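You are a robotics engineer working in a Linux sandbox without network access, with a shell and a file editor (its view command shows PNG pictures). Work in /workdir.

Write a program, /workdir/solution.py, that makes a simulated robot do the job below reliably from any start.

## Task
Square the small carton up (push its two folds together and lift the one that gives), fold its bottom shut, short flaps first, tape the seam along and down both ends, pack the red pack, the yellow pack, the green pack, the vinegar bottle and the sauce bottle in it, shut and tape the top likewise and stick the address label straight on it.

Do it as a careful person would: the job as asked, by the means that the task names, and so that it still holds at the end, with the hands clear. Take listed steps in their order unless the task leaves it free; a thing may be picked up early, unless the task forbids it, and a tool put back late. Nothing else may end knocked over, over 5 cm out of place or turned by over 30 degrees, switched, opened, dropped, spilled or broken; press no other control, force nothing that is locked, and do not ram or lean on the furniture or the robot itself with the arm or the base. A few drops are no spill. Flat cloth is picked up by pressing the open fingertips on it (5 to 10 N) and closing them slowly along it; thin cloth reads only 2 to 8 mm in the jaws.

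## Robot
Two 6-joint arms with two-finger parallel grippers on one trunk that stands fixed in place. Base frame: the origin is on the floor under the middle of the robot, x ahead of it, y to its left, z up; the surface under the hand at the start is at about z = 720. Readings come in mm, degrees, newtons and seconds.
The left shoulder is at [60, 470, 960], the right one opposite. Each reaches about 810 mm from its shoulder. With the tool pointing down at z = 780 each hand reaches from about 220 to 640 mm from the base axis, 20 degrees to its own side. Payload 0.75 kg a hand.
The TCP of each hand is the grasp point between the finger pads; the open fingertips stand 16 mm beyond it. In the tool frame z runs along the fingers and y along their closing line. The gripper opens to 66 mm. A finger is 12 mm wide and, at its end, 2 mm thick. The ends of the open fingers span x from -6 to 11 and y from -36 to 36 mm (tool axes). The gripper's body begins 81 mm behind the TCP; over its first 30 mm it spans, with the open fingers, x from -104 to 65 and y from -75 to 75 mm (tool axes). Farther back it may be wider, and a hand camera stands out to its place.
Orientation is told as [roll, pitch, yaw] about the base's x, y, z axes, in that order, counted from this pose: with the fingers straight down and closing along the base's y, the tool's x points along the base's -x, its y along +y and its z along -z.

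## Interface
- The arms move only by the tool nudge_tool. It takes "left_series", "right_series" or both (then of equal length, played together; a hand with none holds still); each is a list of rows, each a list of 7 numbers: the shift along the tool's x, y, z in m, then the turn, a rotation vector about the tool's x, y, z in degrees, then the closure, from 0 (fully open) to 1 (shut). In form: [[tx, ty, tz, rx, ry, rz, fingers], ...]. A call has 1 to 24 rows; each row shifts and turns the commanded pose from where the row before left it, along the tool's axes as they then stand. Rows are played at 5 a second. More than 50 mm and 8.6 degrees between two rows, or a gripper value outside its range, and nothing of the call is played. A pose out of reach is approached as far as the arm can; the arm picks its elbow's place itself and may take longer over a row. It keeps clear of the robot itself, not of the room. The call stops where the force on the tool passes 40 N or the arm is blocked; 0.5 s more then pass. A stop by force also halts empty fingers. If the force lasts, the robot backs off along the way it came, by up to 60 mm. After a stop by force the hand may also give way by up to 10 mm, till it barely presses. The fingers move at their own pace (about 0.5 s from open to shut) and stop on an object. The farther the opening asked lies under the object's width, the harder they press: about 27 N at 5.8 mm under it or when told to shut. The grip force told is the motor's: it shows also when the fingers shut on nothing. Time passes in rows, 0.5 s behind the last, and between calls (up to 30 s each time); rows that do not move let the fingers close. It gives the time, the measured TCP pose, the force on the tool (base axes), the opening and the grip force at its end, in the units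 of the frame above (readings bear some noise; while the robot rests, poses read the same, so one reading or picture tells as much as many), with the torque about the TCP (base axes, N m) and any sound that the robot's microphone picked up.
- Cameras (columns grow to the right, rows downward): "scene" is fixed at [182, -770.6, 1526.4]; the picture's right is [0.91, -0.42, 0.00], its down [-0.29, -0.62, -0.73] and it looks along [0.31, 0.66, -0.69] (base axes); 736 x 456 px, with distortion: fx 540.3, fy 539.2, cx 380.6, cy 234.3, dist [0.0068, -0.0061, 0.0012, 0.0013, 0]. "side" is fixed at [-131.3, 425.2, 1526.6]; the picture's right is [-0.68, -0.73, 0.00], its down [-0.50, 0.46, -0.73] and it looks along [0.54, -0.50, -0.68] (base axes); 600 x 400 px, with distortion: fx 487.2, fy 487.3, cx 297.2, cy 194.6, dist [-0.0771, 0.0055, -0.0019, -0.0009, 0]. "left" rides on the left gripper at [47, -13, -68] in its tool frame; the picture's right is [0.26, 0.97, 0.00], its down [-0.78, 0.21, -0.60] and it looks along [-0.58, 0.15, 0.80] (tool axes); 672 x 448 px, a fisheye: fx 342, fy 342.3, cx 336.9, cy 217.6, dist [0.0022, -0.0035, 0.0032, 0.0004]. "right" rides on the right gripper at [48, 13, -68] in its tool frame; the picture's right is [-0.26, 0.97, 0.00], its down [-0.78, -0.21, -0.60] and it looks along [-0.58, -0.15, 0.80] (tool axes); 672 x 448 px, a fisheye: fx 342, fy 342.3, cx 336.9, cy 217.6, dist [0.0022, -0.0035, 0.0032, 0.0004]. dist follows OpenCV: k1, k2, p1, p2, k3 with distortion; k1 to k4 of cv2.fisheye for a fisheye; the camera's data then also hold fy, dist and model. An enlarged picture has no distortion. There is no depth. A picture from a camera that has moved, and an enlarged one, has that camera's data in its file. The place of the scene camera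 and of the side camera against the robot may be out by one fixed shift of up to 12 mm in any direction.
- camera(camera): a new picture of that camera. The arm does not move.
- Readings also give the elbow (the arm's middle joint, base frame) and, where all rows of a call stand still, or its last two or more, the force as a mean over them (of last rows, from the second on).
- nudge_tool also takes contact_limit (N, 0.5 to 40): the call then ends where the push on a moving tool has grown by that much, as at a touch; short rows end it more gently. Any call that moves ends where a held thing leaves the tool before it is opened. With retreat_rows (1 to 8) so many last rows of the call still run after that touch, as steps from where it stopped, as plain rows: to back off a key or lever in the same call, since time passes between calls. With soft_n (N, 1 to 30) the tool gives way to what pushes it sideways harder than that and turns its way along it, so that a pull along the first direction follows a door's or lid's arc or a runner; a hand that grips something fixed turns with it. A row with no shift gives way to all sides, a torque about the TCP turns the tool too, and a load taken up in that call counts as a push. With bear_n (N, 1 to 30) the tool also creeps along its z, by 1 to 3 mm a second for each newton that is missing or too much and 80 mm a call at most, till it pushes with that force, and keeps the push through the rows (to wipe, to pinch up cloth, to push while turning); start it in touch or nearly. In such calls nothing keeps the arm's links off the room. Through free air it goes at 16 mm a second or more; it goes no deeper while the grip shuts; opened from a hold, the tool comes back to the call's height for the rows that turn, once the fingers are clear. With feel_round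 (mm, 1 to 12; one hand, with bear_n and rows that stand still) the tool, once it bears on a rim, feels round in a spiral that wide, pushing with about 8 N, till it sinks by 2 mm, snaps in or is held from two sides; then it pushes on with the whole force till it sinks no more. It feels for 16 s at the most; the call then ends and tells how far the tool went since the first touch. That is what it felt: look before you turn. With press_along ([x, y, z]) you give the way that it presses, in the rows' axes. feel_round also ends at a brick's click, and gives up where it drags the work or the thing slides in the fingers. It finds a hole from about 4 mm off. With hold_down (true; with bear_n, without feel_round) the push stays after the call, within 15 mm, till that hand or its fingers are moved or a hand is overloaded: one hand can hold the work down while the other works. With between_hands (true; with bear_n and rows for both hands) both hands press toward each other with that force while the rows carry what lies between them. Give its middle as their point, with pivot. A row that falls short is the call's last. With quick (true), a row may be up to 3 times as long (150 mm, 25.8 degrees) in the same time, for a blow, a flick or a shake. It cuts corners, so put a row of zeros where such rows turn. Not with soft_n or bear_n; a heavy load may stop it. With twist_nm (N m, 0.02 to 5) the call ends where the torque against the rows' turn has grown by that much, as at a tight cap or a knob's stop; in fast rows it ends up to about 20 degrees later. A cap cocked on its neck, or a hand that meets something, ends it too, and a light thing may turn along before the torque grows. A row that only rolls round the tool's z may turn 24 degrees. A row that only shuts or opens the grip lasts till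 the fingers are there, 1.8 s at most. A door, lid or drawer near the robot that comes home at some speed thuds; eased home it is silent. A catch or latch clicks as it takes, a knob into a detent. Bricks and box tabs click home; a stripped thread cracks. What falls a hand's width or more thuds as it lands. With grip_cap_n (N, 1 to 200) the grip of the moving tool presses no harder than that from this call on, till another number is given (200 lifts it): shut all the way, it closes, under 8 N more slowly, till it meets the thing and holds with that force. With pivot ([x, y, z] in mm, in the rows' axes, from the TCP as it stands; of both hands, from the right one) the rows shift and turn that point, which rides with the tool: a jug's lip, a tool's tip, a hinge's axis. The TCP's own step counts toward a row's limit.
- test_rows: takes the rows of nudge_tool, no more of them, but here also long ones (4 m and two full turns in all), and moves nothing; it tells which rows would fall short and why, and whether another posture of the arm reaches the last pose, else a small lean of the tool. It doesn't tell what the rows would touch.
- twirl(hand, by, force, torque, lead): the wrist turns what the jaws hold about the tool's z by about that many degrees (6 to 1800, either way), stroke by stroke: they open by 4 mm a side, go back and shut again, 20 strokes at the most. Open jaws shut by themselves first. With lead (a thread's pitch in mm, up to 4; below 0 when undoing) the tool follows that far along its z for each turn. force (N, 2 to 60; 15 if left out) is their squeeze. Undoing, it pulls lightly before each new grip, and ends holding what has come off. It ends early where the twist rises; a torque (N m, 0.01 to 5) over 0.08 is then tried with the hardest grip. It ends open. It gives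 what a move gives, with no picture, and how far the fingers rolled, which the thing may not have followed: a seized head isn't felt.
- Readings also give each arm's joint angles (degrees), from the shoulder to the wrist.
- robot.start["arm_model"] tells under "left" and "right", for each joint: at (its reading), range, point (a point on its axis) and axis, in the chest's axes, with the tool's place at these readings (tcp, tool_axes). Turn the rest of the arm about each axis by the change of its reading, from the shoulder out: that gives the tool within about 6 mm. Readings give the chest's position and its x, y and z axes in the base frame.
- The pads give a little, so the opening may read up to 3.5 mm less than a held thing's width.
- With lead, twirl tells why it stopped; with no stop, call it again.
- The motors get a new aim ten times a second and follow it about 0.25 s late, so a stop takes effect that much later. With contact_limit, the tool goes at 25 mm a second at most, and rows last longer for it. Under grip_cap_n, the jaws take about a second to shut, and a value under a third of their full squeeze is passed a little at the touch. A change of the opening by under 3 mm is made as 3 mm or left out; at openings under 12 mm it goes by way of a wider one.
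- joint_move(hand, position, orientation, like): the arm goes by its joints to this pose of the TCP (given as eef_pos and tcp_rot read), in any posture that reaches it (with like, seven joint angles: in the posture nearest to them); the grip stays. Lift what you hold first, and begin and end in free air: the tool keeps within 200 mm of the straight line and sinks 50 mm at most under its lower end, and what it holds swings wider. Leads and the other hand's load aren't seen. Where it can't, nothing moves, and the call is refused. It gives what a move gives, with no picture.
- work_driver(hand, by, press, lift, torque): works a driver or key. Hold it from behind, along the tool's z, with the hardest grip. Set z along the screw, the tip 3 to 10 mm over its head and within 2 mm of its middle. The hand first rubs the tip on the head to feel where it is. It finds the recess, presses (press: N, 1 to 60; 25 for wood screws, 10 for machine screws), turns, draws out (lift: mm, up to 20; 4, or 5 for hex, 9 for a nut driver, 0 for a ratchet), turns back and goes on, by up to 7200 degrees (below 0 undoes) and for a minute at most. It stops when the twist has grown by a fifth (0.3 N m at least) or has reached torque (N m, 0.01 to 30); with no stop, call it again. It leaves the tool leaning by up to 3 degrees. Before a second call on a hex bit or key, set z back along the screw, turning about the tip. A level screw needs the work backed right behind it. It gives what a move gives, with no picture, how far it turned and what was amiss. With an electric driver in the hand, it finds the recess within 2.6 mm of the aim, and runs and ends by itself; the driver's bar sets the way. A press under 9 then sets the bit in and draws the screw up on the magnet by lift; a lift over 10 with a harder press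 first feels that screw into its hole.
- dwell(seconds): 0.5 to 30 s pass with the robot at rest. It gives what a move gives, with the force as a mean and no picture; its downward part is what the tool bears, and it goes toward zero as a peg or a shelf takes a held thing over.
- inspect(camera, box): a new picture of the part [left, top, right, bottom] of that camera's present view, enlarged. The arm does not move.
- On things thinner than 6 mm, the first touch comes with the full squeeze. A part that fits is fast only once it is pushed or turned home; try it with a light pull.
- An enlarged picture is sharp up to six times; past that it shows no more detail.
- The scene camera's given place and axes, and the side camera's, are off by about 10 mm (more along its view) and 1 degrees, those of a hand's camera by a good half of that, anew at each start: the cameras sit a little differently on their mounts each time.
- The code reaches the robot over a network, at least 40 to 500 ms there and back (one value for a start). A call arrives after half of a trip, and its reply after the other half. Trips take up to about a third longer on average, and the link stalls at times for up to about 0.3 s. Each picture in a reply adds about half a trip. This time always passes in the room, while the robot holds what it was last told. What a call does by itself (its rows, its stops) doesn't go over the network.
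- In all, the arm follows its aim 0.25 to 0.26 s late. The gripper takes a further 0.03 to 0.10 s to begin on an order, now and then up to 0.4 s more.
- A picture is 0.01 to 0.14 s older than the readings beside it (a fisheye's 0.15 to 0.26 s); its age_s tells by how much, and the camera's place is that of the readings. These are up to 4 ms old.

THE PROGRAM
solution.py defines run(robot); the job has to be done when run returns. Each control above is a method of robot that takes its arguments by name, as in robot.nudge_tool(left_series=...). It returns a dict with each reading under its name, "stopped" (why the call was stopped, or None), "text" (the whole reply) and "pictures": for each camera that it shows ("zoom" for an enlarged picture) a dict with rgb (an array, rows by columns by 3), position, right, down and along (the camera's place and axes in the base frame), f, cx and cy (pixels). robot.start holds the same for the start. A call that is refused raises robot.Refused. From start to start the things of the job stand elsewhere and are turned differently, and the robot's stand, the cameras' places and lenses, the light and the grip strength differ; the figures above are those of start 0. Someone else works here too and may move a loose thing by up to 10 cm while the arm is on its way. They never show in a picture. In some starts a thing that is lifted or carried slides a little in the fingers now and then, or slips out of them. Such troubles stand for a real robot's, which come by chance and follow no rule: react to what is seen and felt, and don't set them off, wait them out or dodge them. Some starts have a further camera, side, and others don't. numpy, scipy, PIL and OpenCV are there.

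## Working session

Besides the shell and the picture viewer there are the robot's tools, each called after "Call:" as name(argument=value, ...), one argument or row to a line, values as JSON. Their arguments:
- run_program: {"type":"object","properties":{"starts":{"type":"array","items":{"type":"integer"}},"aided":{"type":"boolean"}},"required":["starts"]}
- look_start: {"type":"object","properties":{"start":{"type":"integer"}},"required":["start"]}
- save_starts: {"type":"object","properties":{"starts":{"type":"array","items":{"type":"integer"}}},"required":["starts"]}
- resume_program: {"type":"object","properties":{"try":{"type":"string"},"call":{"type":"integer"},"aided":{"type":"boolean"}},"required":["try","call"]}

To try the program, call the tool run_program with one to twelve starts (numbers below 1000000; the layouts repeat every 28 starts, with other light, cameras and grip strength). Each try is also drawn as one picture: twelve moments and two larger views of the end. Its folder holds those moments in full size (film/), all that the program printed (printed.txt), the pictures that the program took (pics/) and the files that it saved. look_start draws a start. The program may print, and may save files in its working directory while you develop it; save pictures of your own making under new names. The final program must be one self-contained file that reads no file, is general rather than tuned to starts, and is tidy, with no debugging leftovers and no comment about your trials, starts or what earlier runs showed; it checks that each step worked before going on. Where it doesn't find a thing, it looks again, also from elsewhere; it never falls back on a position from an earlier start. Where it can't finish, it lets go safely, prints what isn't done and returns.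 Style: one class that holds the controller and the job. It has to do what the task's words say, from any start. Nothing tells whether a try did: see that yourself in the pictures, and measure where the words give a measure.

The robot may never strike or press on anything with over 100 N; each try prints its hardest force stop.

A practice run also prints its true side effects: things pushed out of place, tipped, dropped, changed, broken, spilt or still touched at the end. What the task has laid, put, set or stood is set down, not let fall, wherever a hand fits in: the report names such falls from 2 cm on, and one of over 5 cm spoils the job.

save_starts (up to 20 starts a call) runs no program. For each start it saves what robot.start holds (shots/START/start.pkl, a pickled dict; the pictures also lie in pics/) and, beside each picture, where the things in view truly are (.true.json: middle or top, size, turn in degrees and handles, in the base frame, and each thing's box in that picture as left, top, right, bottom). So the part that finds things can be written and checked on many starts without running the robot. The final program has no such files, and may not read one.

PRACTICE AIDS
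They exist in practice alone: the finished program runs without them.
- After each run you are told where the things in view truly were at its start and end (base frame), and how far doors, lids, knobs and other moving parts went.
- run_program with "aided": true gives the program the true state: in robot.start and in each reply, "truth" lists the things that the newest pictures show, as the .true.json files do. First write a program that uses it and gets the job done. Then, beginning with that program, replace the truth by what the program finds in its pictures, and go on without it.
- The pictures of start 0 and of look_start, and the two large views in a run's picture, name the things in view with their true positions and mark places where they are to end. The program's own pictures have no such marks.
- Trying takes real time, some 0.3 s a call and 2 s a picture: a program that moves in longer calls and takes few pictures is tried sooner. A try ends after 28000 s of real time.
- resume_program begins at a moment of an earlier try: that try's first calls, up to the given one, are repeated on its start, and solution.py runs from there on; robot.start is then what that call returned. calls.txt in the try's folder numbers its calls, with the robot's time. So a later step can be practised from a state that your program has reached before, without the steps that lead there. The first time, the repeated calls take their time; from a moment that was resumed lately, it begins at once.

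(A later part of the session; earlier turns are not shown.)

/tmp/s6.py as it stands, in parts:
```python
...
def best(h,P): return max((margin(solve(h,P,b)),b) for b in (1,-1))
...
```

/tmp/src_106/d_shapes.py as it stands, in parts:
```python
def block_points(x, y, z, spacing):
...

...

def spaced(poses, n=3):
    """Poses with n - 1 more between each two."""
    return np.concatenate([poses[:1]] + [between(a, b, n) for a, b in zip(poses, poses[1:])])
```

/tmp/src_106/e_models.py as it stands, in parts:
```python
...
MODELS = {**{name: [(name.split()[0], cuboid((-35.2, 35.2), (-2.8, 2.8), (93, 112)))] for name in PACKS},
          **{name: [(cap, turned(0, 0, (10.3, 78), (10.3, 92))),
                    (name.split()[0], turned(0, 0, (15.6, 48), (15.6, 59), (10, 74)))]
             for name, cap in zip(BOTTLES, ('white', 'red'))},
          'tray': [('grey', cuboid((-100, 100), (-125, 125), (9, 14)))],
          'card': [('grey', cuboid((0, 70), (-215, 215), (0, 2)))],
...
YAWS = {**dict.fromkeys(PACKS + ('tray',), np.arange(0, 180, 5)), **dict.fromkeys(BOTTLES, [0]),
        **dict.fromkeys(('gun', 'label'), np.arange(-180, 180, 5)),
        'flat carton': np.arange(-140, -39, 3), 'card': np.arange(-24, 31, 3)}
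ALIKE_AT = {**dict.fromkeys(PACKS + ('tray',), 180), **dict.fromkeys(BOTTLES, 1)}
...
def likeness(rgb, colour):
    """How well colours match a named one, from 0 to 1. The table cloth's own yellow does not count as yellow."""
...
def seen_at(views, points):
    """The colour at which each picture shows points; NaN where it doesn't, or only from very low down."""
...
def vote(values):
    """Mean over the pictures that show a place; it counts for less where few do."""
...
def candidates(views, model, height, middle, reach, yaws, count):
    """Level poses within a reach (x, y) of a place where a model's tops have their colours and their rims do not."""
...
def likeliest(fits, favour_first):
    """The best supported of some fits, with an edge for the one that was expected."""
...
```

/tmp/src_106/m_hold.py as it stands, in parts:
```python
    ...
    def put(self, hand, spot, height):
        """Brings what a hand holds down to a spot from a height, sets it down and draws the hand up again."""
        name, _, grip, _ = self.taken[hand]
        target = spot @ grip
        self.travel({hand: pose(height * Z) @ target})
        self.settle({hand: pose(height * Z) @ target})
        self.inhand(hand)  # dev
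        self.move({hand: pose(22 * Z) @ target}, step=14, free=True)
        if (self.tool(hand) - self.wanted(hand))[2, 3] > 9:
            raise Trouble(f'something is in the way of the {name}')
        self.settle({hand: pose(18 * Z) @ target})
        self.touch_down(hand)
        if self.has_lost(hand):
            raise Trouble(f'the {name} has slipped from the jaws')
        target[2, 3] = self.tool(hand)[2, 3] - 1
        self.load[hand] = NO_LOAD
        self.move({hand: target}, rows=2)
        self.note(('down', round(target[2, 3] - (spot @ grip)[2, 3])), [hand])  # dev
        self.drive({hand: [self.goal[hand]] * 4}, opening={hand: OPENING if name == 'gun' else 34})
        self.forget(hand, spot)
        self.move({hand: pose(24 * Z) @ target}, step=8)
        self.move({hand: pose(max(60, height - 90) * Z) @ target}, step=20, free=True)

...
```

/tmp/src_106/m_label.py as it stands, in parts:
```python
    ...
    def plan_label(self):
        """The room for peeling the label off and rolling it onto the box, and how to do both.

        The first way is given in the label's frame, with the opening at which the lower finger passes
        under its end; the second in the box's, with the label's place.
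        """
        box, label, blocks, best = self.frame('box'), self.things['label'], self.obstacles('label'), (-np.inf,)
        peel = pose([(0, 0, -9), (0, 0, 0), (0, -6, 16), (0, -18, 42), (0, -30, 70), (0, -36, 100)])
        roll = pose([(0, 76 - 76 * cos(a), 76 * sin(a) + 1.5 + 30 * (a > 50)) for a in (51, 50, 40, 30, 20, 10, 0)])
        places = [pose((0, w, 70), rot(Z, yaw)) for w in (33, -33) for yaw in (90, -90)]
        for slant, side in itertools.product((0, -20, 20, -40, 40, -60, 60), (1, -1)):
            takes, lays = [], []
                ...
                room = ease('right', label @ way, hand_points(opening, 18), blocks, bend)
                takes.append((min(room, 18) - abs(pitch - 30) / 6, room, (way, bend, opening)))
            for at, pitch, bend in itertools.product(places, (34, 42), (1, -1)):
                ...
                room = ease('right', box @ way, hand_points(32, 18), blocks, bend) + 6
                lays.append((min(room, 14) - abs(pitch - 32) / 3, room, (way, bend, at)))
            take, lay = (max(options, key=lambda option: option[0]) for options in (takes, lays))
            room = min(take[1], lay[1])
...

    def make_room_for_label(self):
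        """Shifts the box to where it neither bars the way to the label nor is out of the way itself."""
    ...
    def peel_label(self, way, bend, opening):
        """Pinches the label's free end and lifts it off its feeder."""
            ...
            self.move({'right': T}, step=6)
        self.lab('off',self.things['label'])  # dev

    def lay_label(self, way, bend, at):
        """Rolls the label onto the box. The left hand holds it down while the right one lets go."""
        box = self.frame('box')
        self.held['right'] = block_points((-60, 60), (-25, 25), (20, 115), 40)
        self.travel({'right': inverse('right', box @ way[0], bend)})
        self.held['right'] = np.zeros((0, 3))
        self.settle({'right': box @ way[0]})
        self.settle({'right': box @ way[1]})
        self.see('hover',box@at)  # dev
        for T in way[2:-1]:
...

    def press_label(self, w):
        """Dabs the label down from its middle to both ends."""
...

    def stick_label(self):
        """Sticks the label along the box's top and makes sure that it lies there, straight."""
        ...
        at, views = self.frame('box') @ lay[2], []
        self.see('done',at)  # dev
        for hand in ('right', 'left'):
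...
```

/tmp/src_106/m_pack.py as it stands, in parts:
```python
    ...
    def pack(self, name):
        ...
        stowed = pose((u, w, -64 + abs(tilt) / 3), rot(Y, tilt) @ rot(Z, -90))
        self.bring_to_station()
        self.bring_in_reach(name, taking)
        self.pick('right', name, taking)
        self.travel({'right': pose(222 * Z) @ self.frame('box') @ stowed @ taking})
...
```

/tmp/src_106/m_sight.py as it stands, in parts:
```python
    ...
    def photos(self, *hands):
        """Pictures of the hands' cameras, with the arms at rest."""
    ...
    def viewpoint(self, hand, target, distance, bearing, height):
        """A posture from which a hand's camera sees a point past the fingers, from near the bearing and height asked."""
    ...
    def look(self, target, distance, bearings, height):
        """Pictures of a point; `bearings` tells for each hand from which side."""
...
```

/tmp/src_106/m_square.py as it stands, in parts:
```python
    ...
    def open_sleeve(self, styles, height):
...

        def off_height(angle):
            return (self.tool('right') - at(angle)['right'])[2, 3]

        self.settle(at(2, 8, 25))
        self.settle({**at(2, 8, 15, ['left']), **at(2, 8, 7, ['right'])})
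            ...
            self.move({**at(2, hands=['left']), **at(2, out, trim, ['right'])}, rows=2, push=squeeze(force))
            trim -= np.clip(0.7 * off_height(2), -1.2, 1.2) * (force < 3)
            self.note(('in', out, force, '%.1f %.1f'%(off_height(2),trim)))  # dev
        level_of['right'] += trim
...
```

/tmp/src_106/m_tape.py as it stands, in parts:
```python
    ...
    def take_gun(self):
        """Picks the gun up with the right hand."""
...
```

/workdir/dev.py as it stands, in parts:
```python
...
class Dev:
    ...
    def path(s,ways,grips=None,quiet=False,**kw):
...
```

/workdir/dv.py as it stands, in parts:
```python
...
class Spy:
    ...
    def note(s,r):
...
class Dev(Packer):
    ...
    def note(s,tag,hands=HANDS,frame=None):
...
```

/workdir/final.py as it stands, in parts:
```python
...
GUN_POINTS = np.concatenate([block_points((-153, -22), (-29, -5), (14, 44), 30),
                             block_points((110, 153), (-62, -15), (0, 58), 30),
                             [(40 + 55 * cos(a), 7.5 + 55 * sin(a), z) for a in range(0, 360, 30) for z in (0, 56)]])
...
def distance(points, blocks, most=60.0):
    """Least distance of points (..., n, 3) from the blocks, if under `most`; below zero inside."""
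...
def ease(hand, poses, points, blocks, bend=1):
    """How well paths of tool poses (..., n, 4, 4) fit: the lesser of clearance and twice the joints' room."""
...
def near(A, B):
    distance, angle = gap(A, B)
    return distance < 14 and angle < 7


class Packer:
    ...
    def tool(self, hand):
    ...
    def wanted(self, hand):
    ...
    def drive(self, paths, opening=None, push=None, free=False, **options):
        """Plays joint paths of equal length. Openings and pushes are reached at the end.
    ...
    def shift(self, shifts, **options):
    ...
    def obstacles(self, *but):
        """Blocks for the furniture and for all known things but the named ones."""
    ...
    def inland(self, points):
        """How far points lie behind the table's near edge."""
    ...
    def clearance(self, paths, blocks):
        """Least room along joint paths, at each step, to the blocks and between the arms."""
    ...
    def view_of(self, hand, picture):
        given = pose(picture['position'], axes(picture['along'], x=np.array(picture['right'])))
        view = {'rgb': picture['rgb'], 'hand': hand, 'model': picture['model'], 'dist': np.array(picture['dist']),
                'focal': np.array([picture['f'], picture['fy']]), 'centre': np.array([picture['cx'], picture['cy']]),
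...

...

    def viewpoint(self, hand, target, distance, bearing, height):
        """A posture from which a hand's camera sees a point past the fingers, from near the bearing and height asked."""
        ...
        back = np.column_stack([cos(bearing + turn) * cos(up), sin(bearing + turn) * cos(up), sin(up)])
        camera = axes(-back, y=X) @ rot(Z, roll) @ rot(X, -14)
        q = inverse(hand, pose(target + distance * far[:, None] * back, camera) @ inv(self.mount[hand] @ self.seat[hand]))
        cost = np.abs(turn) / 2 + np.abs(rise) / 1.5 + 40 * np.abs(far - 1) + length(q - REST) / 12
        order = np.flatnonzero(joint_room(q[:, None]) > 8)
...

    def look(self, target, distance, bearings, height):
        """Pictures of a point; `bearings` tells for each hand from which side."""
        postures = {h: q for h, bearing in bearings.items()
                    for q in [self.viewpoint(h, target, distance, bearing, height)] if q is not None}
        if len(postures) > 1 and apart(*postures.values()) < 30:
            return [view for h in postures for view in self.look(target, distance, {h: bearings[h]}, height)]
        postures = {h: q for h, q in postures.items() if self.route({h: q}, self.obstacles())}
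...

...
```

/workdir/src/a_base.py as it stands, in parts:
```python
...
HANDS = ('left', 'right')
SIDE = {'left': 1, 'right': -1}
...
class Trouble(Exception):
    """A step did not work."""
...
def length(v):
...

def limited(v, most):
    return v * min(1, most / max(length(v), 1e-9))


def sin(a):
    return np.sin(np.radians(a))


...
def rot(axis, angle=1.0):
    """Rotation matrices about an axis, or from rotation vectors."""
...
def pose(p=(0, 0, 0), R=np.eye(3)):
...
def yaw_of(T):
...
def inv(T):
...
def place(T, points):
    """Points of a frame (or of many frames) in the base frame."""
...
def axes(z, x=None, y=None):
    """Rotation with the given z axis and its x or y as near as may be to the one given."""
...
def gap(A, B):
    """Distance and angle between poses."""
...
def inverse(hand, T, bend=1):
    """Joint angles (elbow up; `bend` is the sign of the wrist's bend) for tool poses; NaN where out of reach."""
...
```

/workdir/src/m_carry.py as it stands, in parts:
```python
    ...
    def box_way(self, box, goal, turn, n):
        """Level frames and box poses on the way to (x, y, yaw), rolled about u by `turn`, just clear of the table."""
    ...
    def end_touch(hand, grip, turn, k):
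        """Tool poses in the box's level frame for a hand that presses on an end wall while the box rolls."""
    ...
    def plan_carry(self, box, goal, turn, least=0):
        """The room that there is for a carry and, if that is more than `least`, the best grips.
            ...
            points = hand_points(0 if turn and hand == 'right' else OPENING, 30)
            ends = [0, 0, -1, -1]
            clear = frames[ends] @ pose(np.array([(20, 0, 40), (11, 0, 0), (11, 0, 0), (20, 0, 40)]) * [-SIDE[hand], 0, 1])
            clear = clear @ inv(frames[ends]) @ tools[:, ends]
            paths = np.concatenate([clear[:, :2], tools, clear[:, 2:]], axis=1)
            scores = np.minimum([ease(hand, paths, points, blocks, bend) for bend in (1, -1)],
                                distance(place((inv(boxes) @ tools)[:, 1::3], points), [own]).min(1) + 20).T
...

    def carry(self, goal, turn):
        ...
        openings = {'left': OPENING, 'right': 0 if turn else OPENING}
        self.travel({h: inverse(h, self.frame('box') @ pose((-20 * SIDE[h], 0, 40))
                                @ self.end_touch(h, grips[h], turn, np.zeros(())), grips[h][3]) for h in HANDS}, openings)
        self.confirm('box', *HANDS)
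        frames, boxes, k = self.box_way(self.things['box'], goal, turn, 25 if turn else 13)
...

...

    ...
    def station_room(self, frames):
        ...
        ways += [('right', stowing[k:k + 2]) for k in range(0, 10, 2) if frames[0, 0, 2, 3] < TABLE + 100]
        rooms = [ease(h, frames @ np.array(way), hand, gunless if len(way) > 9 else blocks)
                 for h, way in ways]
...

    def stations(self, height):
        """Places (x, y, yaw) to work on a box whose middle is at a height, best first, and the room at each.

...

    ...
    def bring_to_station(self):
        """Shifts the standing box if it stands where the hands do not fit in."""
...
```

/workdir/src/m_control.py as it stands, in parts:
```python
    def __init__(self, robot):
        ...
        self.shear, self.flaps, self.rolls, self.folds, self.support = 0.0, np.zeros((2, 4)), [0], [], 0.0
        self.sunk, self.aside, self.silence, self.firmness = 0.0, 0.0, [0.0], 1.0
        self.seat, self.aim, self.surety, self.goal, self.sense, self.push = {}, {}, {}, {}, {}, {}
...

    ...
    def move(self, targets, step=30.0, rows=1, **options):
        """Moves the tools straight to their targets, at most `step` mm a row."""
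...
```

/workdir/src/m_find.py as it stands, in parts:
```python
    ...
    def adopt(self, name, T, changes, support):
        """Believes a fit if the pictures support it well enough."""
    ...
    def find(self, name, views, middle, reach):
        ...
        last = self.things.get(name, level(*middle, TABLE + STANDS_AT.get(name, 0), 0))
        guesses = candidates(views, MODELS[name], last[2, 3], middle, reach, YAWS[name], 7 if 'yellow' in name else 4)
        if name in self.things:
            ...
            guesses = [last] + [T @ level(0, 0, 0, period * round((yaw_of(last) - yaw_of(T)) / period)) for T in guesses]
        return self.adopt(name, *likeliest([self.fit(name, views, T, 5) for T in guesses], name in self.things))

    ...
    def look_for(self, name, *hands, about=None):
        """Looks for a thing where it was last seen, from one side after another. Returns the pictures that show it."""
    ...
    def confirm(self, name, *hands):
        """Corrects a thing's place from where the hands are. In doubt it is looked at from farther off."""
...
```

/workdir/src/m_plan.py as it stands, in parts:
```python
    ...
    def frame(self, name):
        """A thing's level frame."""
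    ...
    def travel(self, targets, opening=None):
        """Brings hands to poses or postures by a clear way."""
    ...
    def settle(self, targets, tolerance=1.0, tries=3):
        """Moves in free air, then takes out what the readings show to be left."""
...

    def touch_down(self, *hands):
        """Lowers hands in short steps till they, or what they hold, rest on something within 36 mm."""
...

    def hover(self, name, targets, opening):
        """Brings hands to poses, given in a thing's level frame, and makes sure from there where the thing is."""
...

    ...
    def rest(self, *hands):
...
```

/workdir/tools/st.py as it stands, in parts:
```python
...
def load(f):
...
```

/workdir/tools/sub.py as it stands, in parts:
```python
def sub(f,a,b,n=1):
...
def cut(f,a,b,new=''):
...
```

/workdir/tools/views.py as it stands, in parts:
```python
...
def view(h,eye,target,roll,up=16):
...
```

View /workdir/view/m.png

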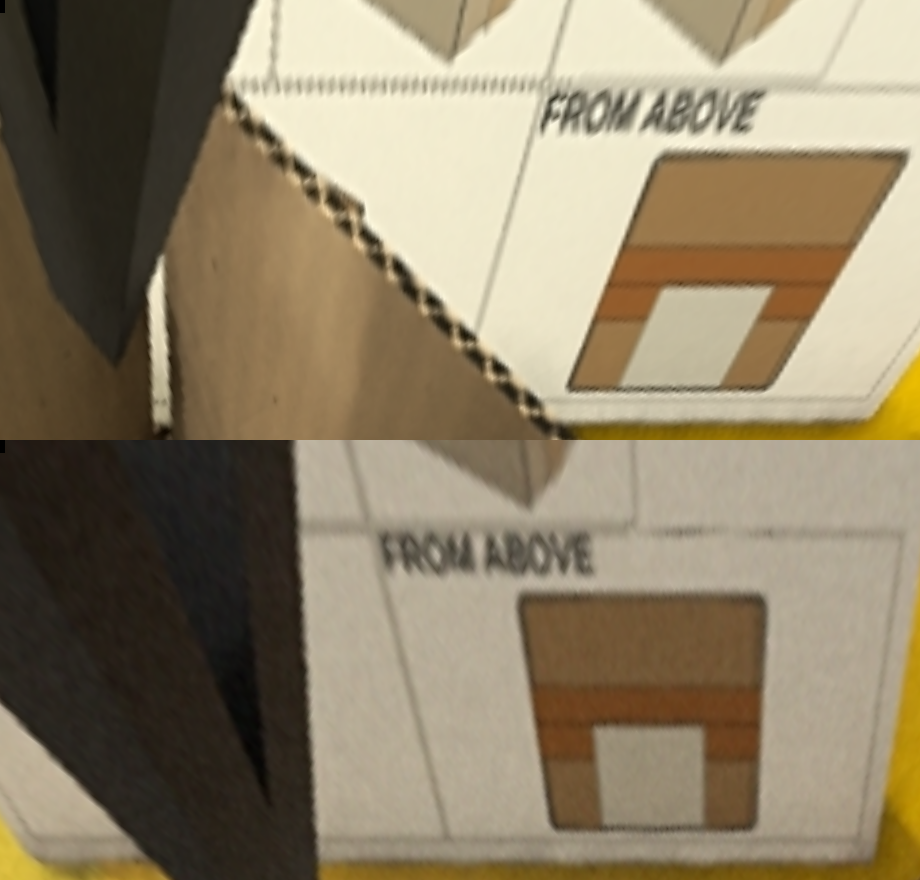

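```bash
cd /workdir && python3 - <<'E'
import sys; sys.path.insert(0,'tools')
from sub import *
f='src/m_label.py'
sub(f,"takes.append((min(room, 18) - abs(pitch - 30) / 6, room,","takes.append((min(room, 18) - abs(pitch - 30) / 6 + bend, room,")
sub(f,"lays.append((min(room, 14) - abs(pitch - 32) / 3, room,","lays.append((min(room, 14) - abs(pitch - 32) / 3 + bend, room,")
sub(f,"""        self.lab('off',self.things['label'])  # dev
""","""        self.lab('off',self.things['label'])  # dev
        bed = place(self.things['label'], block_points((-25, 25), (10, 45), (0, 0), 12))
        print('bed %.2f'%vote(likeness(seen_at(self.photos('right'), bed), 'white')).mean())  # dev
        if vote(likeness(seen_at(self.photos('right'), bed), 'white')).mean() > 0.4:
            self.move({'right': way[-1]}, rows=3, opening={'right': opening})
            raise Trouble('the label has stayed on its feeder')
        self.held['right'] = block_points((-60, 60), (-25, 25), (20, 115), 40)
""")
sub(f,"""        self.held['right'] = block_points((-60, 60), (-25, 25), (20, 115), 40)
        self.travel({'right': inverse('right', box @ way[0], bend)})
        self.held['right'] = np.zeros((0, 3))
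        self.settle({'right': box @ way[0]})
        self.settle({'right': box @ way[1]})
""","""        self.travel({'right': inverse('right', box @ way[0], bend)})
        self.settle({'right': box @ way[0]})
        self.settle({'right': box @ way[1]})
        self.held['right'] = np.zeros((0, 3))
""")
cut(f,"    def stick_label(self):","        self.see('done',at)",'''    def take_label(self):
        """Takes the label with a pinch from which it can be laid."""
        self.look_for('label', 'right')
        if self.plan_label()[0] < 4:
            self.make_room_for_label()
            self.rest()
        room, take, self.laying = self.plan_label()
        print('label', self.dbg)  # dev
        if room < -2:
            raise Trouble('the label is out of reach')
        self.peel_label(*take)

    def stick_label(self):
        """Sticks the label along the box's top and makes sure that it lies there, straight."""
        self.rest()
        if not len(self.held['right']):
            self.take_label()
        self.lay_label(*self.laying)
        self.press_label(self.laying[2][1, 3])
        at, views = self.frame('box') @ self.laying[2], []
''')
sub('src/m_control.py',"self.sunk, self.aside, self.silence, self.firmness = 0.0, 0.0, [0.0], 1.0","self.sunk, self.aside, self.silence, self.firmness, self.laying = 0.0, 0.0, [0.0], 1.0, None")
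sub('src/m_tape.py',"""        self.bring_to_station()
        self.take_gun()""","""        self.bring_to_station()
        self.rest('left')
        self.take_gun()""")
sub('src/m_pack.py',"""        self.bring_to_station()
        self.bring_in_reach""","""        self.bring_to_station()
        self.rest()
        self.bring_in_reach""")
E
python3 build.py; grep -n "label" runs/106_start143/log.txt | head -3 | cut -c1-120; grep -n "moved" runs/106_start*/log.txt | awk '{s=$0; sub(/.*moved \[/,"",s); sub(/\].*/,"",s); split(s,a," "); if (a[1]^2+a[2]^2>200 && $0 !~ /MISS/) print}' | cut -c1-170 | head -30
```

```text
6:   saw label [36, 40, 41] 0.49 at [ 456 -382  793] -83 err [-3.  -1.  -2.2] -0.3
374:== 13 sticking the label on call 961 t 1469 cpu 104
375:   saw label [964, 967] 0.43 at [ 456 -383  795] -84 moved [-0.4 -1.1  2.3] -0.3 err [-3.4 -2.1  0.1] -0.7
runs/106_start153/log.txt:265:   saw vinegar bottle [703] 0.14 at [327 432 725] 180 moved [-31.1  12.3  -0. ] 0.0 err [-35.9  13.9  -1.4] 0.0
runs/106_start163/log.txt:41:   saw flat carton [119, 120] 0.45 at [ 348 -162  714] -83 moved [-9.  15.6  0.7] -0.9 err [-0.1  0.4 -5.6] 1.4
```

```bash
cd /workdir && sed -n 215,232p runs/106_start148/log.txt | grep -v touch | cut -c1-170; sed -n 262,270p runs/106_start153/log.txt | cut -c1-170; echo; cat runs/106_start*/log.txt | grep -E "^   (saw|MISS) (vinegar|sauce)" | awk '{for(i=1;i<=NF;i++) if($i=="at") printf "%s ",$(i-1)}'; echo;  cat runs/106_start*/log.txt | grep -E "^   (saw|MISS) (red|yellow|green)" | awk '{for(i=1;i<=NF;i++) if($i=="at") printf "%s ",$(i-1)}'; echo; cat runs/106_start*/log.txt | grep -E "^   (saw|MISS) box" | awk '{for(i=1;i<=NF;i++) if($i=="at") printf "%s ",$(i-1)}'
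```

```text
   packed yellow pack 553 0.41 [0.5 2.8 0.1] true [  3.9 -13.9  -8.7] 0
== 8 packing the green pack call 554 t 866 cpu 92
room 22 0
green pack relay left 22 [230.   0.] 90
   saw green pack [558] 0.46 at [312  88 724] -27 moved [-3.6  4.3 -0.3] 9.2 err [-1.6  2.3 -2. ] -0.2
   saw green pack [561, 564] 0.48 at [311  89 724] -27 moved [-5.3  4.6 -0.2] 9.1 err [-3.3  2.6 -1.9] -0.3
   at call 564 in confirm < hover < pick < bring_in_reach < pack < <lambda>
Trouble in packing the green pack: the green pack has been moved
   saw box [572, 573] 0.26 at [ 342 -177  787] -44 moved [-0.2 -0.3 -1.3] 0.3 err [-0.7  2.8 -2.6] 0.5 sh 0 [-3 -2 -2  0 90 90 90 90] | btf:1 ftf:1 lw:89 rw:89
   saw green pack [577, 580] 0.48 at [312  89 725] -27 moved [1. 0. 1.] 0.6 err [-2.2  2.6 -0.9] 0.3
room 21 0
green pack relay left 22 [230.   0.] -90
   saw green pack [586] 0.37 at [312  89 725] 153 moved [ 0.6  0.  -0.3] -0.1 err [-1.6  2.6 -1.2] 0.2
      593 ('gripped', 'green pack', 3.4) l e[ 0.8 -0.3  0.7] F[-1  1  0] | btf:1 fbf:90 ftf:1 lbf:90 lw:89 c[394, -125, 790] -44 90
   inhand 600 3.4
== 9 packing the vinegar bottle call 698 t 974 cpu 89
room 26 0
vinegar bottle relay left 17 [250. 140.] 0
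   saw vinegar bottle [703] 0.14 at [327 432 725] 180 moved [-31.1  12.3  -0. ] 0.0 err [-35.9  13.9  -1.4] 0.0
   saw vinegar bottle [706, 709] 0.19 at [358 420 725] 180 moved [-0.1 -0.1  0.4] 0.0 err [-5.   1.5 -1. ] 0.0
      716 ('gripped', 'vinegar bottle', 20.6) l e[-0.4 -1.3 -0.5] F[ 3  1 -1] | btf:1 c[408, -31, 790] -41 90
   inhand 724 20.6
      728 touch l e[-0.5 -0.4 -0.2] F[1 0 1] | bbf:90 btf:1 fbf:90 ftf:1 lbf:90 lw:90 c[408, -31, 790] -41 90
      729 touch l e[-0.8  0.  -0.3] F[1 0 1] | bbf:90 btf:1 fbf:90 ftf:1 lbf:90 lw:90 c[408, -31, 790] -41 90

0.32 0.33 0.22 0.19 0.27 0.15 0.32 0.36 0.28 0.19 0.23 0.29 0.25 0.14 0.19 0.23 0.28 0.19 0.33 0.27 0.21 0.24 0.21 0.19 0.31 0.30 0.19 0.24 0.30 0.23 0.31 0.31 0.26 0.25 0.16 0.22 0.21 0.16 0.29 0.28 0.30 0.22 0.23 0.14 
0.55 0.24 0.41 0.49 0.37 0.36 0.20 0.53 0.32 0.38 0.33 0.49 0.44 0.51 0.30 0.38 0.46 0.48 0.48 0.37 0.48 0.49 0.42 0.44 0.40 0.43 0.44 0.35 0.30 0.41 0.50 0.39 0.48 0.41 0.38 0.44 0.49 0.44 0.48 0.34 0.52 0.37 0.44 0.40 0.50 0.37 0.39 0.50 0.34 0.60 0.39 0.43 0.34 0.48 0.44 0.31 0.44 0.48 0.28 0.43 0.25 0.51 0.40 0.42 0.30 0.44 0.41 0.31 0.41 0.33 0.31 0.34 0.42 0.49 0.40 
0.35 0.30 0.30 0.36 0.32 0.22 0.27 0.40 0.33 0.32 0.31 0.29 0.26 0.35 0.33 0.33 0.30 0.35 0.17 0.26 0.40 0.31 0.35 0.28 0.26 0.20 0.24 0.38 0.32 0.31 0.31 0.25 0.25 0.31 0.30 0.26 0.31 0.29 0.33 0.18 0.33 0.38 0.29 0.32 0.26 0.29 0.20 0.28 0.40 0.31 0.29 0.27 0.25 0.25 0.30 0.30 0.31 0.31 0.31 0.16 0.30 0.40 0.28 0.31 0.29 0.30 0.21 0.29 0.38 0.34 0.30 0.35 0.30 0.26 0.30 0.30 0.30 0.28 0.33 0.16 0.29 0.39 0.33 0.33 0.24 0.28 0.28 0.28 0.19 0.27 0.41 0.31 0.26 0.29 0.24 0.22 0.28 0.29 0.30 0.29 0.30 0.15 0.29 0.45 0.27 0.30 0.30 0.34 0.28 0.31 0.34 0.30 0.23 0.29 0.39 0.37 0.31 0.35 0.30 0.14 0.11 0.10 0.11 0.14 0.11 0.10 0.12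 0.15 0.11 0.10 0.11 0.32 0.25 0.29 0.23 0.28 0.39 0.34 0.30 0.31 0.26 0.26 0.29 0.29 0.28 0.28 0.32 0.17 0.29 0.41 0.33 0.32 0.28 0.31 0.32 0.30 0.21 0.28 0.42 0.31 0.28 0.36 0.21 0.24 0.30 0.31 0.32 0.27 0.30 0.16 0.30 0.43 0.30 0.30 0.30 
```

```bash
cd /workdir && cat > tools/moved.py <<'E'
import sys,pickle,numpy as np
for r in sys.argv[1:]:
    V=pickle.load(open(r+'/views.pkl','rb')); first=dict(pickle.load(open(r+'/s0.pkl','rb'))['_T']); out={}
    for v in V:
        for n,t in v['truth'].items():
            if ('carton' in n and n!='small carton'): continue
            f=first.setdefault(n,t); d=np.linalg.norm(np.array(t['centre'])-f['centre'])
            if d>6 and n not in out: out[n]=f"{n.split()[0] if 'gun' not in n else 'gun'}@{v['step']}:{d:.0f}"
    print(r.split('/')[-1],*out.values())
E
python3 tools/moved.py runs/106_start* runs/104_start* runs/102_start* 2>&1 | cut -c1-200
```

```text
106_start143 small@1:66 gun@4:95 red@6:254 yellow@7:273 green@8:310 vinegar@9:130 sauce@10:184 address@13:99
106_start148 small@1:30 green@1:6 gun@4:96 red@6:274 yellow@7:198 vinegar@9:230 sauce@10:413 address@13:96
106_start153 small@1:142 gun@4:98 red@6:197 yellow@7:152 green@8:143 vinegar@9:301 sauce@10:275 address@13:97
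106_start158 small@1:72 gun@4:99 red@6:298 yellow@7:295 green@8:310 vinegar@9:337 sauce@10:337 address@13:101
106_start163 small@1:76 gun@4:96 red@6:263 yellow@7:199 green@8:146 vinegar@9:256 sauce@10:185 address@13:100
106_start177 small@1:88 gun@4:101
106_start190 small@1:55 gun@4:98 red@6:100 yellow@7:169 green@8:246 vinegar@9:129 sauce@10:198 address@13:102
106_start195 small@1:78 gun@4:94 red@6:310 yellow@7:249 green@8:171 vinegar@9:331 sauce@10:242 address@13:99
104_start115
104_start116 small@1:50
104_start122 small@1:54
104_start125 small@1:93
104_start126 small@1:83
104_start127 small@1:63
104_start130 small@1:70
104_start131 small@1:36
104_start132 small@1:93
104_start136 small@1:68
104_start138 small@1:65
104_start139 small@1:83
102_start1 small@1:67 gun@4:100 red@6:283 yellow@7:245 green@8:170 vinegar@9:361 sauce@10:287 address@13:97
102_start11 small@1:73 gun@4:96 red@6:233 yellow@7:300 green@8:364 vinegar@9:296 sauce@10:351 address@13:97
102_start16 small@1:81 gun@4:96 red@6:335 yellow@7:310 green@8:300 vinegar@9:254 sauce@10:227
102_start17 small@1:66 gun@4:96
102_start2 small@1:58 gun@4:99
102_start21 small@1:82 gun@4:97 red@6:138 yellow@7:144 green@8:181 vinegar@9:219 sauce@10:229 address@13:98
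102_start22 small@1:52
102_start23 small@1:72
102_start25 small@1:35 gun@4:96 red@6:350 yellow@7:379 green@8:420 vinegar@9:392 sauce@10:419 address@13:98
102_start6 small@1:29 gun@4:97
102_start8 small@1:28 gun@4:101 red@6:272 yellow@7:198 green@8:125
102_start9 small@1:82 gun@4:94
```

```bash
cd /workdir && for s in 143 148 153 158 163 190 195; do echo -n "$s: "; grep -o "('down', [-0-9]*)" runs/106_start$s/log.txt | sed "s/('down', //; s/)//" | tr '\n' ' '; echo -n " | "; grep "   grip " runs/106_start$s/log.txt | cut -c8-40 | tr '\n' ' '; echo; done; grep -h -c "rip" runs/106_start143/log.txt; python3 - <<'E'
import re,glob
for f in sorted(glob.glob('/workdir/runs/106_start*/log.txt')):
    L=open(f).read()
    print(f[-11:-8],sorted(set(re.findall(r'heard: ([^\n|]*?)(?= heard|\n)',L)))[:8] and {w for l in re.findall(r'heard[^\n]*',L) for w in re.findall(r'[a-z]+',l)})
E
```

```text
143: 4 -2 -2 -2 -6 -3 -5 3 0 -3 -4 4  |  0.31 [-0.7 -0.7 -1.1] [ 0.2  1.1  0.25 [ 1.6 -0.1  4.7] [0.1 0.3 0 
148: 4 -6 -1 -3 -1 0 -1 11 5 -8 1  |  0.29 [-1.6 -0.5  6.9] [ 0.3 -1.9  0.27 [ 0.4 -0.6 -6.4] [ 0.2  2.2 
153: 1 -6 -5 2 -5 -4 -2 -1 -7 12 -4 0 -3 0 -1  |  0.21 [ 1.7 -0.1  7.5] [ 0.2 -1.3  0.22 [ 0.7 -0.1  9.5] [ 0.1 -2.7 
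158: -1 -2 0 6 -6 12 -3 2 -4 5 2 -2  |  0.25 [-0.9  0.  11. ] [ 0.  -2.9  0.24 [-1.4 -0.  11.8] [ 0.  -3.9 
163: 7 -2 -1 -4 1 -2 -3 -4 2 -2 -4 5  |  0.30 [ 2.  -0.7  3.6] [ 0.3  0.8  0.26 [ 3.1 -0.5  2.1] [ 0.2  0.7 
190: 0 -3 -3 -1 -5 -2 -2 0 -1 0 -8 2  |  0.27 [-4.1  0.1  9.4] [-0.1 -1.9  0.24 [-2.7  0.2  8. ] [-0.1 -1.7 
195: 3 -3 -3 -4 -1 -1 -4 -1 -3 -4 0 -2 0 -3 4  |  0.26 [1.9 0.  0.7] [-0.1  1.  -0  0.27 [ 2.  -0.  -2.3] [-0.   1.7 
40
143 {'rip', 'heard', 'snap'}
148 {'rip', 'heard', 'snap'}
153 {'rip', 'heard', 'snap'}
158 {'rip', 'heard', 'snap'}
163 {'rip', 'heard', 'snap'}
177 {'rip', 'heard', 'snap'}
190 {'rip', 'heard', 'snap'}
195 {'rip', 'heard', 'snap'}
```

```bash
cd /workdir && for s in 148 153 158; do grep -B9 -E "\('down', 1[12]\)" runs/106_start$s/log.txt | cut -c1-120 | sed 's/| .*//'; echo; done
```

```text
      647 ('down', -1) r e[0.7 0.2 0.9] F[0 3 1] 
   packed green pack 652 0.29 [ 0.2 15.5  0. ] true [ 54.5 -12.2  -4.7] 0
== 9 packing the vinegar bottle call 653 t 1005 cpu 99
room 21 0
vinegar bottle relay left 25 [430.  40.] 0
   saw vinegar bottle [657] 0.28 at [317 238 726] 60 moved [-1.1  0.4  0.3] 0.0 err [-3.4  4.  -0.1] 0.0
      661 ('gripped', 'vinegar bottle', 20.6) l e[-0.7 -0.1 -0.5] F[0 0 8] 
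   inhand 670 20.6
      677 touch l e[ 0.8 -0.4  2.9] F[2 0 0] 
      678 ('down', 11) l e[-0.   0.4  2.3] F[-2  0 -1] 

      653 touch r e[-0.7  0.2  0.5] F[1 0 2] 
      654 touch r e[0.1 1.6 2.9] F[ 0 -1 10] 
      655 touch r e[0.1 2.8 5.6] F[ 0 -3 18] 
      656 ('down', -7) r e[-0.5  0.9  1.8] F[ 2  0 -3] 
   saw green pack [665] 0.48 at [ 331 -298  720] 91 moved [0.9 2.1 0.1] 0.7 err [-1.1  0.1  0.1] 0.7
      670 ('gripped', 'green pack', 3.1) r e[-1.  -0.7 -0.2] F[1 1 0] 
   saw box [677] 0.31 at [356 -86 788] -40 moved [-0.1  0.1 -0.2] 0.0 err [-3.6  2.6 -1.7] 0.7 sh 0 [-3 -1 -1  1 90 90 9
   inhand 684 3.1
      691 touch r e[-0.2 -0.5  3.7] F[0 1 1] 
      692 ('down', 12) r e[ 0.4 -2.9  0.6] F[ 0 -1 -2] 

      542 ('down', -6) r e[-1.3 -2.   0.8] F[ 0  2 -2] 
   packed yellow pack 547 0.38 [ 1.2 -3.1 -0.1] true [ -1.7 -19.5 -12.5] 0
== 8 packing the green pack call 548 t 797 cpu 79
room 27 0
green pack relay left 16 [310.  40.] 90
   saw green pack [555] 0.52 at [466 307 726] 42 moved [-1.   1.5  0.3] -0.8 err [-0.7  3.8 -0.3] 0.5
      561 ('gripped', 'green pack', 3.0) l e[ 0.3 -0.2 -0. ] F[1 1 4] 
   inhand 570 3.0
      577 touch l e[ 2.7 -0.4  4.2] F[ 0 -1  2] 
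      578 ('down', 12) l e[ 1.6 -0.9  1.5] F[ 0 -1 -2] 
```

```bash
cd /workdir && python3 - <<'E'
import sys; sys.path.insert(0,'tools')
from sub import *
cut('src/m_plan.py',"    def touch_down(","    def hover(",'''    def lag(self, hand):
        """How far a tool is above where it should be."""
        return (self.tool(hand) - self.wanted(hand))[2, 3]

    def touch_down(self, *hands):
        """Lowers hands in short steps till they, or what they hold, rest on something within 36 mm."""
        self.shift(dict.fromkeys(hands, -6 * Z), rows=2)
        free = {h: np.clip(self.lag(h), -2, 1) + self.load[h][0] / 2 for h in hands}
        for _ in range(10):
            before = {h: self.lag(h) for h in hands}
            self.shift(dict.fromkeys(hands, -3 * Z))
            self.note('touch', hands)  # dev
            hands = [h for h in hands if self.lag(h) < max(free[h] + 2.6, min(before[h] + 1.6, free[h] + 7))]
            if not hands:
                return
        raise Trouble('there is nothing to rest on')

''')
sub('src/m_hold.py',"if (self.tool(hand) - self.wanted(hand))[2, 3] > 9:","if self.lag(hand) > 9:")
sub('src/m_square.py',"""        def off_height(angle):
            return (self.tool('right') - at(angle)['right'])[2, 3]

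""","")
sub('src/m_square.py',"trim -= np.clip(0.7 * off_height(2), -1.2, 1.2) * (force < 3)","trim -= np.clip(0.7 * (self.lag('right') + trim), -1.2, 1.2) * (force < 3)")
sub('src/m_square.py',"(off_height(2),trim)","(self.lag('right'),trim)")
cut('src/d_shapes.py',"\n\ndef spaced(","")
E
tail -c 200 src/d_shapes.py; python3 build.py; python3 -m pyflakes final.py 2>&1 | head; awk 'length>120{n++} END{print n" long lines"}' final.py; awk 'length>120{print FILENAME":"FNR": "length}' src/*.py | wc -l;  python3 - <<'E'
import re,ast
s=open('/workdir/final.py').read()
names=set(re.findall(r'def (\w+)',s))|set(re.findall(r'^([A-Z_]+)\b.*=',s,re.M))|set(re.findall(r'self\.(\w+)',s))
print([n for n in names if len(re.findall(r'\b'+n+r'\b',s))<2])
E
cat src/c_optics.py
```

```text
point, R, tip):
    """Tool pose with orientation R that puts `tip` (tool frame) at a point."""
    return pose(np.asarray(point, float) - np.einsum('...ij,...j->...i', R, np.asarray(tip, float)), R)
python3.13: No module named pyflakes
15 long lines
16
['__init__', 'limited', 'run']


def pixels(view, points):
    """Where points of the base frame appear in a picture."""
    p = (np.asarray(points, float) - view['pose'][:3, 3]) @ view['pose'][:3, :3]
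    k = view['dist']
    if view['model'] == 'fisheye':
        r = np.maximum(length(p[..., :2]), 1e-9)
        t = np.arctan2(r, p[..., 2])
        xy = p[..., :2] * (t * np.polyval([*k[::-1], 1], t * t) / r)[..., None]
    else:
        xy = p[..., :2] / np.maximum(p[..., 2:], 1)
        x, y, r2 = xy[..., 0], xy[..., 1], np.minimum((xy * xy).sum(-1), 1.5)
        xy = (xy * np.polyval([k[4], k[1], k[0], 1], r2)[..., None]
              + np.stack([2 * k[2] * x * y + k[3] * (r2 + 2 * x * x), k[2] * (r2 + 2 * y * y) + 2 * k[3] * x * y], -1))
    return xy * view['focal'] + view['centre']


def sight_lines(view, uv):
    """Unit vectors in the camera's frame through pixels of a fisheye picture."""
    xy = (np.asarray(uv, float) - view['centre']) / view['focal']
    t = r = np.maximum(length(xy), 1e-9)
    for _ in range(4):
        t = r / np.polyval([*view['dist'][::-1], 1], t * t)
    return np.concatenate([xy * (np.sin(t) / r)[..., None], np.cos(t)[..., None]], axis=-1)


def features(view):
    grey = cv2.createCLAHE(2.0, (6, 4)).apply(cv2.cvtColor(view['rgb'], cv2.COLOR_RGB2GRAY))
    keys, looks = cv2.SIFT_create(2500, contrastThreshold=0.015).detectAndCompute(grey, None)
    if len(keys) < 2:
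        return np.zeros((2, 2)), np.zeros((2, 128), np.float32)
    return np.array([k.pt for k in keys]) - 0.25, np.sqrt(looks / np.maximum(looks.sum(1, keepdims=True), 1))


def matches(first, second):
    """Pixels of two pictures that look alike, and like no others."""
    likeness = first[1] @ second[1].T
    rows, best = np.arange(len(likeness)), likeness.argmax(1)
    mutual, top = likeness.argmax(0)[best] == rows, likeness[rows, best]
    likeness[rows, best] = 0
    good = mutual & (1 - top < 0.55 * (1 - likeness.max(1)))
    return first[0][good], second[0][best[good]]


def sample(image, uv):
    """Colours at pixel places of any shape; NaN outside the picture."""
    flat = uv.reshape(-1, 2).astype(np.float32)
    flat = np.concatenate([flat, np.zeros((-len(flat) % 1000, 2), np.float32)]).reshape(-1, 1000, 2)
    values = cv2.remap(image, flat, None, cv2.INTER_LINEAR, borderValue=(np.nan,) * 4)
    return values.reshape(-1, *image.shape[2:])[:uv.size // 2].reshape(uv.shape[:-1] + image.shape[2:])


def along(segments, spacing):
    """Points on line segments, and the direction at each."""
    points, ways = [], []
    for a, b in np.asarray(segments, float):
        n = max(1, round(length(b - a) / spacing))
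        points.append(a + np.outer((np.arange(n) + 0.5) / n, b - a))
        ways.append(np.tile(unit(b - a), (n, 1)))
    return np.concatenate(points), np.concatenate(ways)


def cross_sections(view, image, points, ways, reach):
    """An image sampled every half pixel across model edges; also the edges' pixels and normals."""
    uv = pixels(view, points)
    way = unit(pixels(view, points + ways) - uv + 1e-9)
    normal = way[:, ::-1] * [1, -1]
    spots = uv[:, None] + np.arange(-reach, reach + 0.1, 0.5)[:, None] * normal[:, None]
    return np.mean([sample(image, spots + k * way[:, None]) for k in (-1.5, 0, 1.5)], axis=0), uv, normal


def peaks(strength):
    """Offset from the middle (pixels) and height of each row's highest peak."""
    k = np.clip(strength.argmax(1), 1, strength.shape[1] - 2)
    a, b, c = (strength[np.arange(len(k)), k + i] for i in (-1, 0, 1))
    fine = np.clip((a - c) / np.minimum(2 * (a - 2 * b + c), -1e-9), -1, 1)
    return (k + fine - (strength.shape[1] - 1) / 2) / 2, b
```

```bash
cd /workdir && awk 'length>120 && !/# dev$/{print FILENAME":"FNR":"$0}' src/*.py
```

```text
src/m_carry.py:64:            clear = frames[ends] @ pose(np.array([(20, 0, 40), (11, 0, 0), (11, 0, 0), (20, 0, 40)]) * [-SIDE[hand], 0, 1])
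src/m_carry.py:82:                                @ self.end_touch(h, grips[h], turn, np.zeros(())), grips[h][3]) for h in HANDS}, openings)
src/m_carry.py:128:                room = min(room, self.plan_carry(self.box_way(box, stop, turns[0], 2)[1][-1], goal, turns[1], best[0])[0])
src/m_carry.py:147:        return np.min(rooms + [distance(feet, self.obstacles('box', 'table')) + 4, self.inland(frames[:, 0, :3, 3]) - 72,
src/m_carry.py:148:                               distance(place(frames @ guns, GUN_POINTS), gunless[:1] + gunless[2:]).min(1) + 14], axis=0)
src/m_find.py:50:            guesses = [last] + [T @ level(0, 0, 0, period * round((yaw_of(last) - yaw_of(T)) / period)) for T in guesses]
src/m_find.py:62:            guesses = candidates(views, bulk, turned_box[2, 3], box[:2, 3], reach, yaw_of(box) + np.arange(-52, 53, 4), 3)
src/m_hold.py:71:            self.drive({hand: max(ways, key=lambda way: self.clearance({hand: way}, self.obstacles()).clip(max=25).sum())})
src/m_job.py:59:        print('Not done: ' + ', '.join(title for title, _, _ in steps) if steps else 'The carton is packed and labelled.')
src/m_pack.py:17:        """How well a hand can bring a thing to where the right one can take it with a grip; its own grip; that place."""
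src/m_pack.py:75:        """Stands a thing in the box with the right hand. The left one's camera makes sure that the box is still there."""
src/m_sight.py:96:        """A posture from which a hand's camera sees a point past the fingers, from near the bearing and height asked."""
src/m_sight.py:103:        q = inverse(hand, pose(target + distance * far[:, None] * back, camera) @ inv(self.mount[hand] @ self.seat[hand]))
src/m_square.py:36:        angles, out, up = np.array([(2, 8, 80), (2, 8, 0), (22, 0, 0), (46, 0, 0), (65, 0, 0), (90, 0, 0), (135, 0, 0)]).T
src/m_tape.py:112:            views += self.look(self.things['box'][:3, 3] + 30 * Z, far, {'left': yaw + 180 + turn, 'right': yaw - turn}, 42)
```

```bash
cd /workdir && python3 - <<'E'
import sys; sys.path.insert(0,'tools')
from sub import *
f='src/m_carry.py'
cut(f,"            ends = [0, 0, -1, -1]\n","            scores = np.minimum([ease(hand, paths","""            outward = -SIDE[hand] * frames[[0, -1], :3, 0]
            beside, above = (pose(way) @ tools[:, [0, -1]] for way in (11 * outward, 20 * outward + 40 * Z))
            paths = np.concatenate([above[:, :1], beside[:, :1], tools, beside[:, 1:], above[:, 1:]], axis=1)
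""")
cut(f,"        self.travel({h: inverse(h, self.frame('box') @ pose((-20","        self.confirm('box', *HANDS)","""        above = {h: pose((-20 * SIDE[h], 0, 40)) @ self.end_touch(h, grips[h], turn, np.zeros(())) for h in HANDS}
        self.travel({h: inverse(h, self.frame('box') @ above[h], grips[h][3]) for h in HANDS}, openings)
""")
sub(f,"""                room = min(room, self.plan_carry(self.box_way(box, stop, turns[0], 2)[1][-1], goal, turns[1], best[0])[0])
""","""                stopped = self.box_way(box, stop, turns[0], 2)[1][-1]
                room = min(room, self.plan_carry(stopped, goal, turns[1], best[0])[0])
""")
cut(f,"        rooms = [ease(h, frames @ np.array(way)","    def stations(","""        rooms = [ease(h, frames @ np.array(way), hand, gunless if len(way) > 9 else blocks) for h, way in ways]
        rooms += [distance(feet, self.obstacles('box', 'table')) + 4, self.inland(frames[:, 0, :3, 3]) - 72,
                  distance(place(frames @ guns, GUN_POINTS), self.obstacles('box', 'gun', 'table')).min(1) + 14]
        return np.min(rooms, axis=0)

""")
f='src/m_find.py'
cut(f,"        guesses = candidates(views, MODELS[name]","        return self.adopt(name, *likeliest([","""        count = 7 if name == 'yellow pack' else 4
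        guesses = candidates(views, MODELS[name], last[2, 3], middle, reach, YAWS[name], count)
        if name in self.things:
            period = ALIKE_AT.get(name, 360)
            turns = [period * round((yaw_of(last) - yaw_of(T)) / period) for T in guesses]
            guesses = [last, *(guesses @ pose(R=rot(Z, turns)))]
""")
sub(f,"""            guesses = candidates(views, bulk, turned_box[2, 3], box[:2, 3], reach, yaw_of(box) + np.arange(-52, 53, 4), 3)
""","""            yaws = yaw_of(box) + np.arange(-52, 53, 4)
            guesses = candidates(views, bulk, turned_box[2, 3], box[:2, 3], reach, yaws, 3)
""")
sub('src/m_hold.py',"""            self.drive({hand: max(ways, key=lambda way: self.clearance({hand: way}, self.obstacles()).clip(max=25).sum())})
""","""            rooms = [self.clearance({hand: way}, self.obstacles()).clip(max=25).sum() for way in ways]
            self.drive({hand: ways[np.argmax(rooms)]})
""")
sub('src/m_job.py',"""        print('Not done: ' + ', '.join(title for title, _, _ in steps) if steps else 'The carton is packed and labelled.')
""","""        left = ', '.join(title for title, _, _ in steps)
        print(f'Not done: {left}.' if steps else 'The carton is packed, taped and labelled.')
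""")
sub('src/m_pack.py','"""How well a hand can bring a thing to where the right one can take it with a grip; its own grip; that place."""','"""How well a hand can bring a thing to where the right one can take it; the grip for that; the place."""')
sub('src/m_pack.py',"""Stands a thing in the box with the right hand. The left one's camera makes sure that the box is still there.""","""Stands a thing in the box with the right hand. The left one's camera makes sure where the box is.""")
sub('src/m_sight.py',"A posture from which a hand's camera sees a point past the fingers, from near the bearing and height asked.","A posture from which a hand's camera sees a point past the fingers, from about this bearing and height.")
sub('src/m_sight.py',"""        camera = axes(-back, y=X) @ rot(Z, roll) @ rot(X, -14)
        q = inverse(hand, pose(target + distance * far[:, None] * back, camera) @ inv(self.mount[hand] @ self.seat[hand]))
""","""        camera = pose(target + away * far[:, None] * back, axes(-back, y=X) @ rot(Z, roll) @ rot(X, -14))
        q = inverse(hand, camera @ inv(self.mount[hand] @ self.seat[hand]))
""")
sub('src/m_sight.py',"def viewpoint(self, hand, target, distance, bearing, height):","def viewpoint(self, hand, target, away, bearing, height):")
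sub('src/m_sight.py',"def look(self, target, distance, bearings, height):","def look(self, target, away, bearings, height):")
sub('src/m_sight.py',"self.viewpoint(h, target, distance, bearing, height)","self.viewpoint(h, target, away, bearing, height)")
sub('src/m_sight.py',"self.look(target, distance, {h: bearings[h]}, height)","self.look(target, away, {h: bearings[h]}, height)")
sub('src/m_sight.py',"'hand': hand, 'model': picture['model'], 'dist'","'hand': hand, 'dist'")
sub('src/m_square.py',"""        angles, out, up = np.array([(2, 8, 80), (2, 8, 0), (22, 0, 0), (46, 0, 0), (65, 0, 0), (90, 0, 0), (135, 0, 0)]).T
""","""        angles, out, up = np.array([(2, 8, 80), (2, 8, 0)] + [(a, 0, 0) for a in (22, 46, 65, 90, 135)]).T
""")
sub('src/m_tape.py',"""            views += self.look(self.things['box'][:3, 3] + 30 * Z, far, {'left': yaw + 180 + turn, 'right': yaw - turn}, 42)
""","""            bearings = {'left': yaw + 180 + turn, 'right': yaw - turn}
            views += self.look(self.things['box'][:3, 3] + 30 * Z, far, bearings, 42)
""")
f='src/c_optics.py'
cut(f,'    """Where points of the base frame appear in a picture."""',"def sight_lines","""    \"\"\"Where points of the base frame appear in a fisheye picture.\"\"\"
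    p = (np.asarray(points, float) - view['pose'][:3, 3]) @ view['pose'][:3, :3]
    r = np.maximum(length(p[..., :2]), 1e-9)
    t = np.arctan2(r, p[..., 2])
    xy = p[..., :2] * (t * np.polyval([*view['dist'][::-1], 1], t * t) / r)[..., None]
    return xy * view['focal'] + view['centre']


""")
s=open('/workdir/'+f).read(); open('/workdir/'+f,'w').write(s.replace('likeness','alike'))
cut('src/a_base.py',"def limited(","def sin(")
sub('src/e_models.py',"""    distance, angle = gap(A, B)
    return distance < 14 and angle < 7""","""    shift, angle = gap(A, B)
    return shift < 14 and angle < 7""")
E
python3 build.py; awk 'length>120' final.py; tools/mockall.sh 3 20 9 23 >/dev/null 2>&1; python3 tools/mocksum.py 3 20 9 23; python3 /tmp/wb2.py runs/104_start139
```

```text
3 P21 P21 S[ 340 -100 -41 ] 20 c-90:20 c0:32 S[ 370 -145 -41 ] 16 c-90:16 c-90:18 l25 l25 l25 l25 l25 OK 22
20 P18 P18 S[ 340 -100 -41 ] 30 c-90:26 S[ 370 -145 -41 ] 15 c-90:16 c-90:15 l24 l24 l24 l25 l25 OK 24
9 P28 P28 S[ 340 -100 -41 ] 19 c-90:19 c0:33 S[ 385 -100 -36 ] 8 c-90:8 c-90:8 l17 l17 l17 l25 l25 OK 29
23 P17 P17 S[ 370 -100 -41 ] 24 c-90:31 S[ 385 -160 -41 ] 17 c-90:19 c-90:17 l14 l19 l19 l25 l25 OK 23
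139 0.81 1.00 fla44 car22 tra38 lab47 gun32 red40 yel23!100 gre45 vin24 sau28 edge 0
```

```bash
cd /workdir && tools/sol <<'E'
@guard
def run(robot): Dev(robot).go(tries=3)
E
```

```text
(no output)
```

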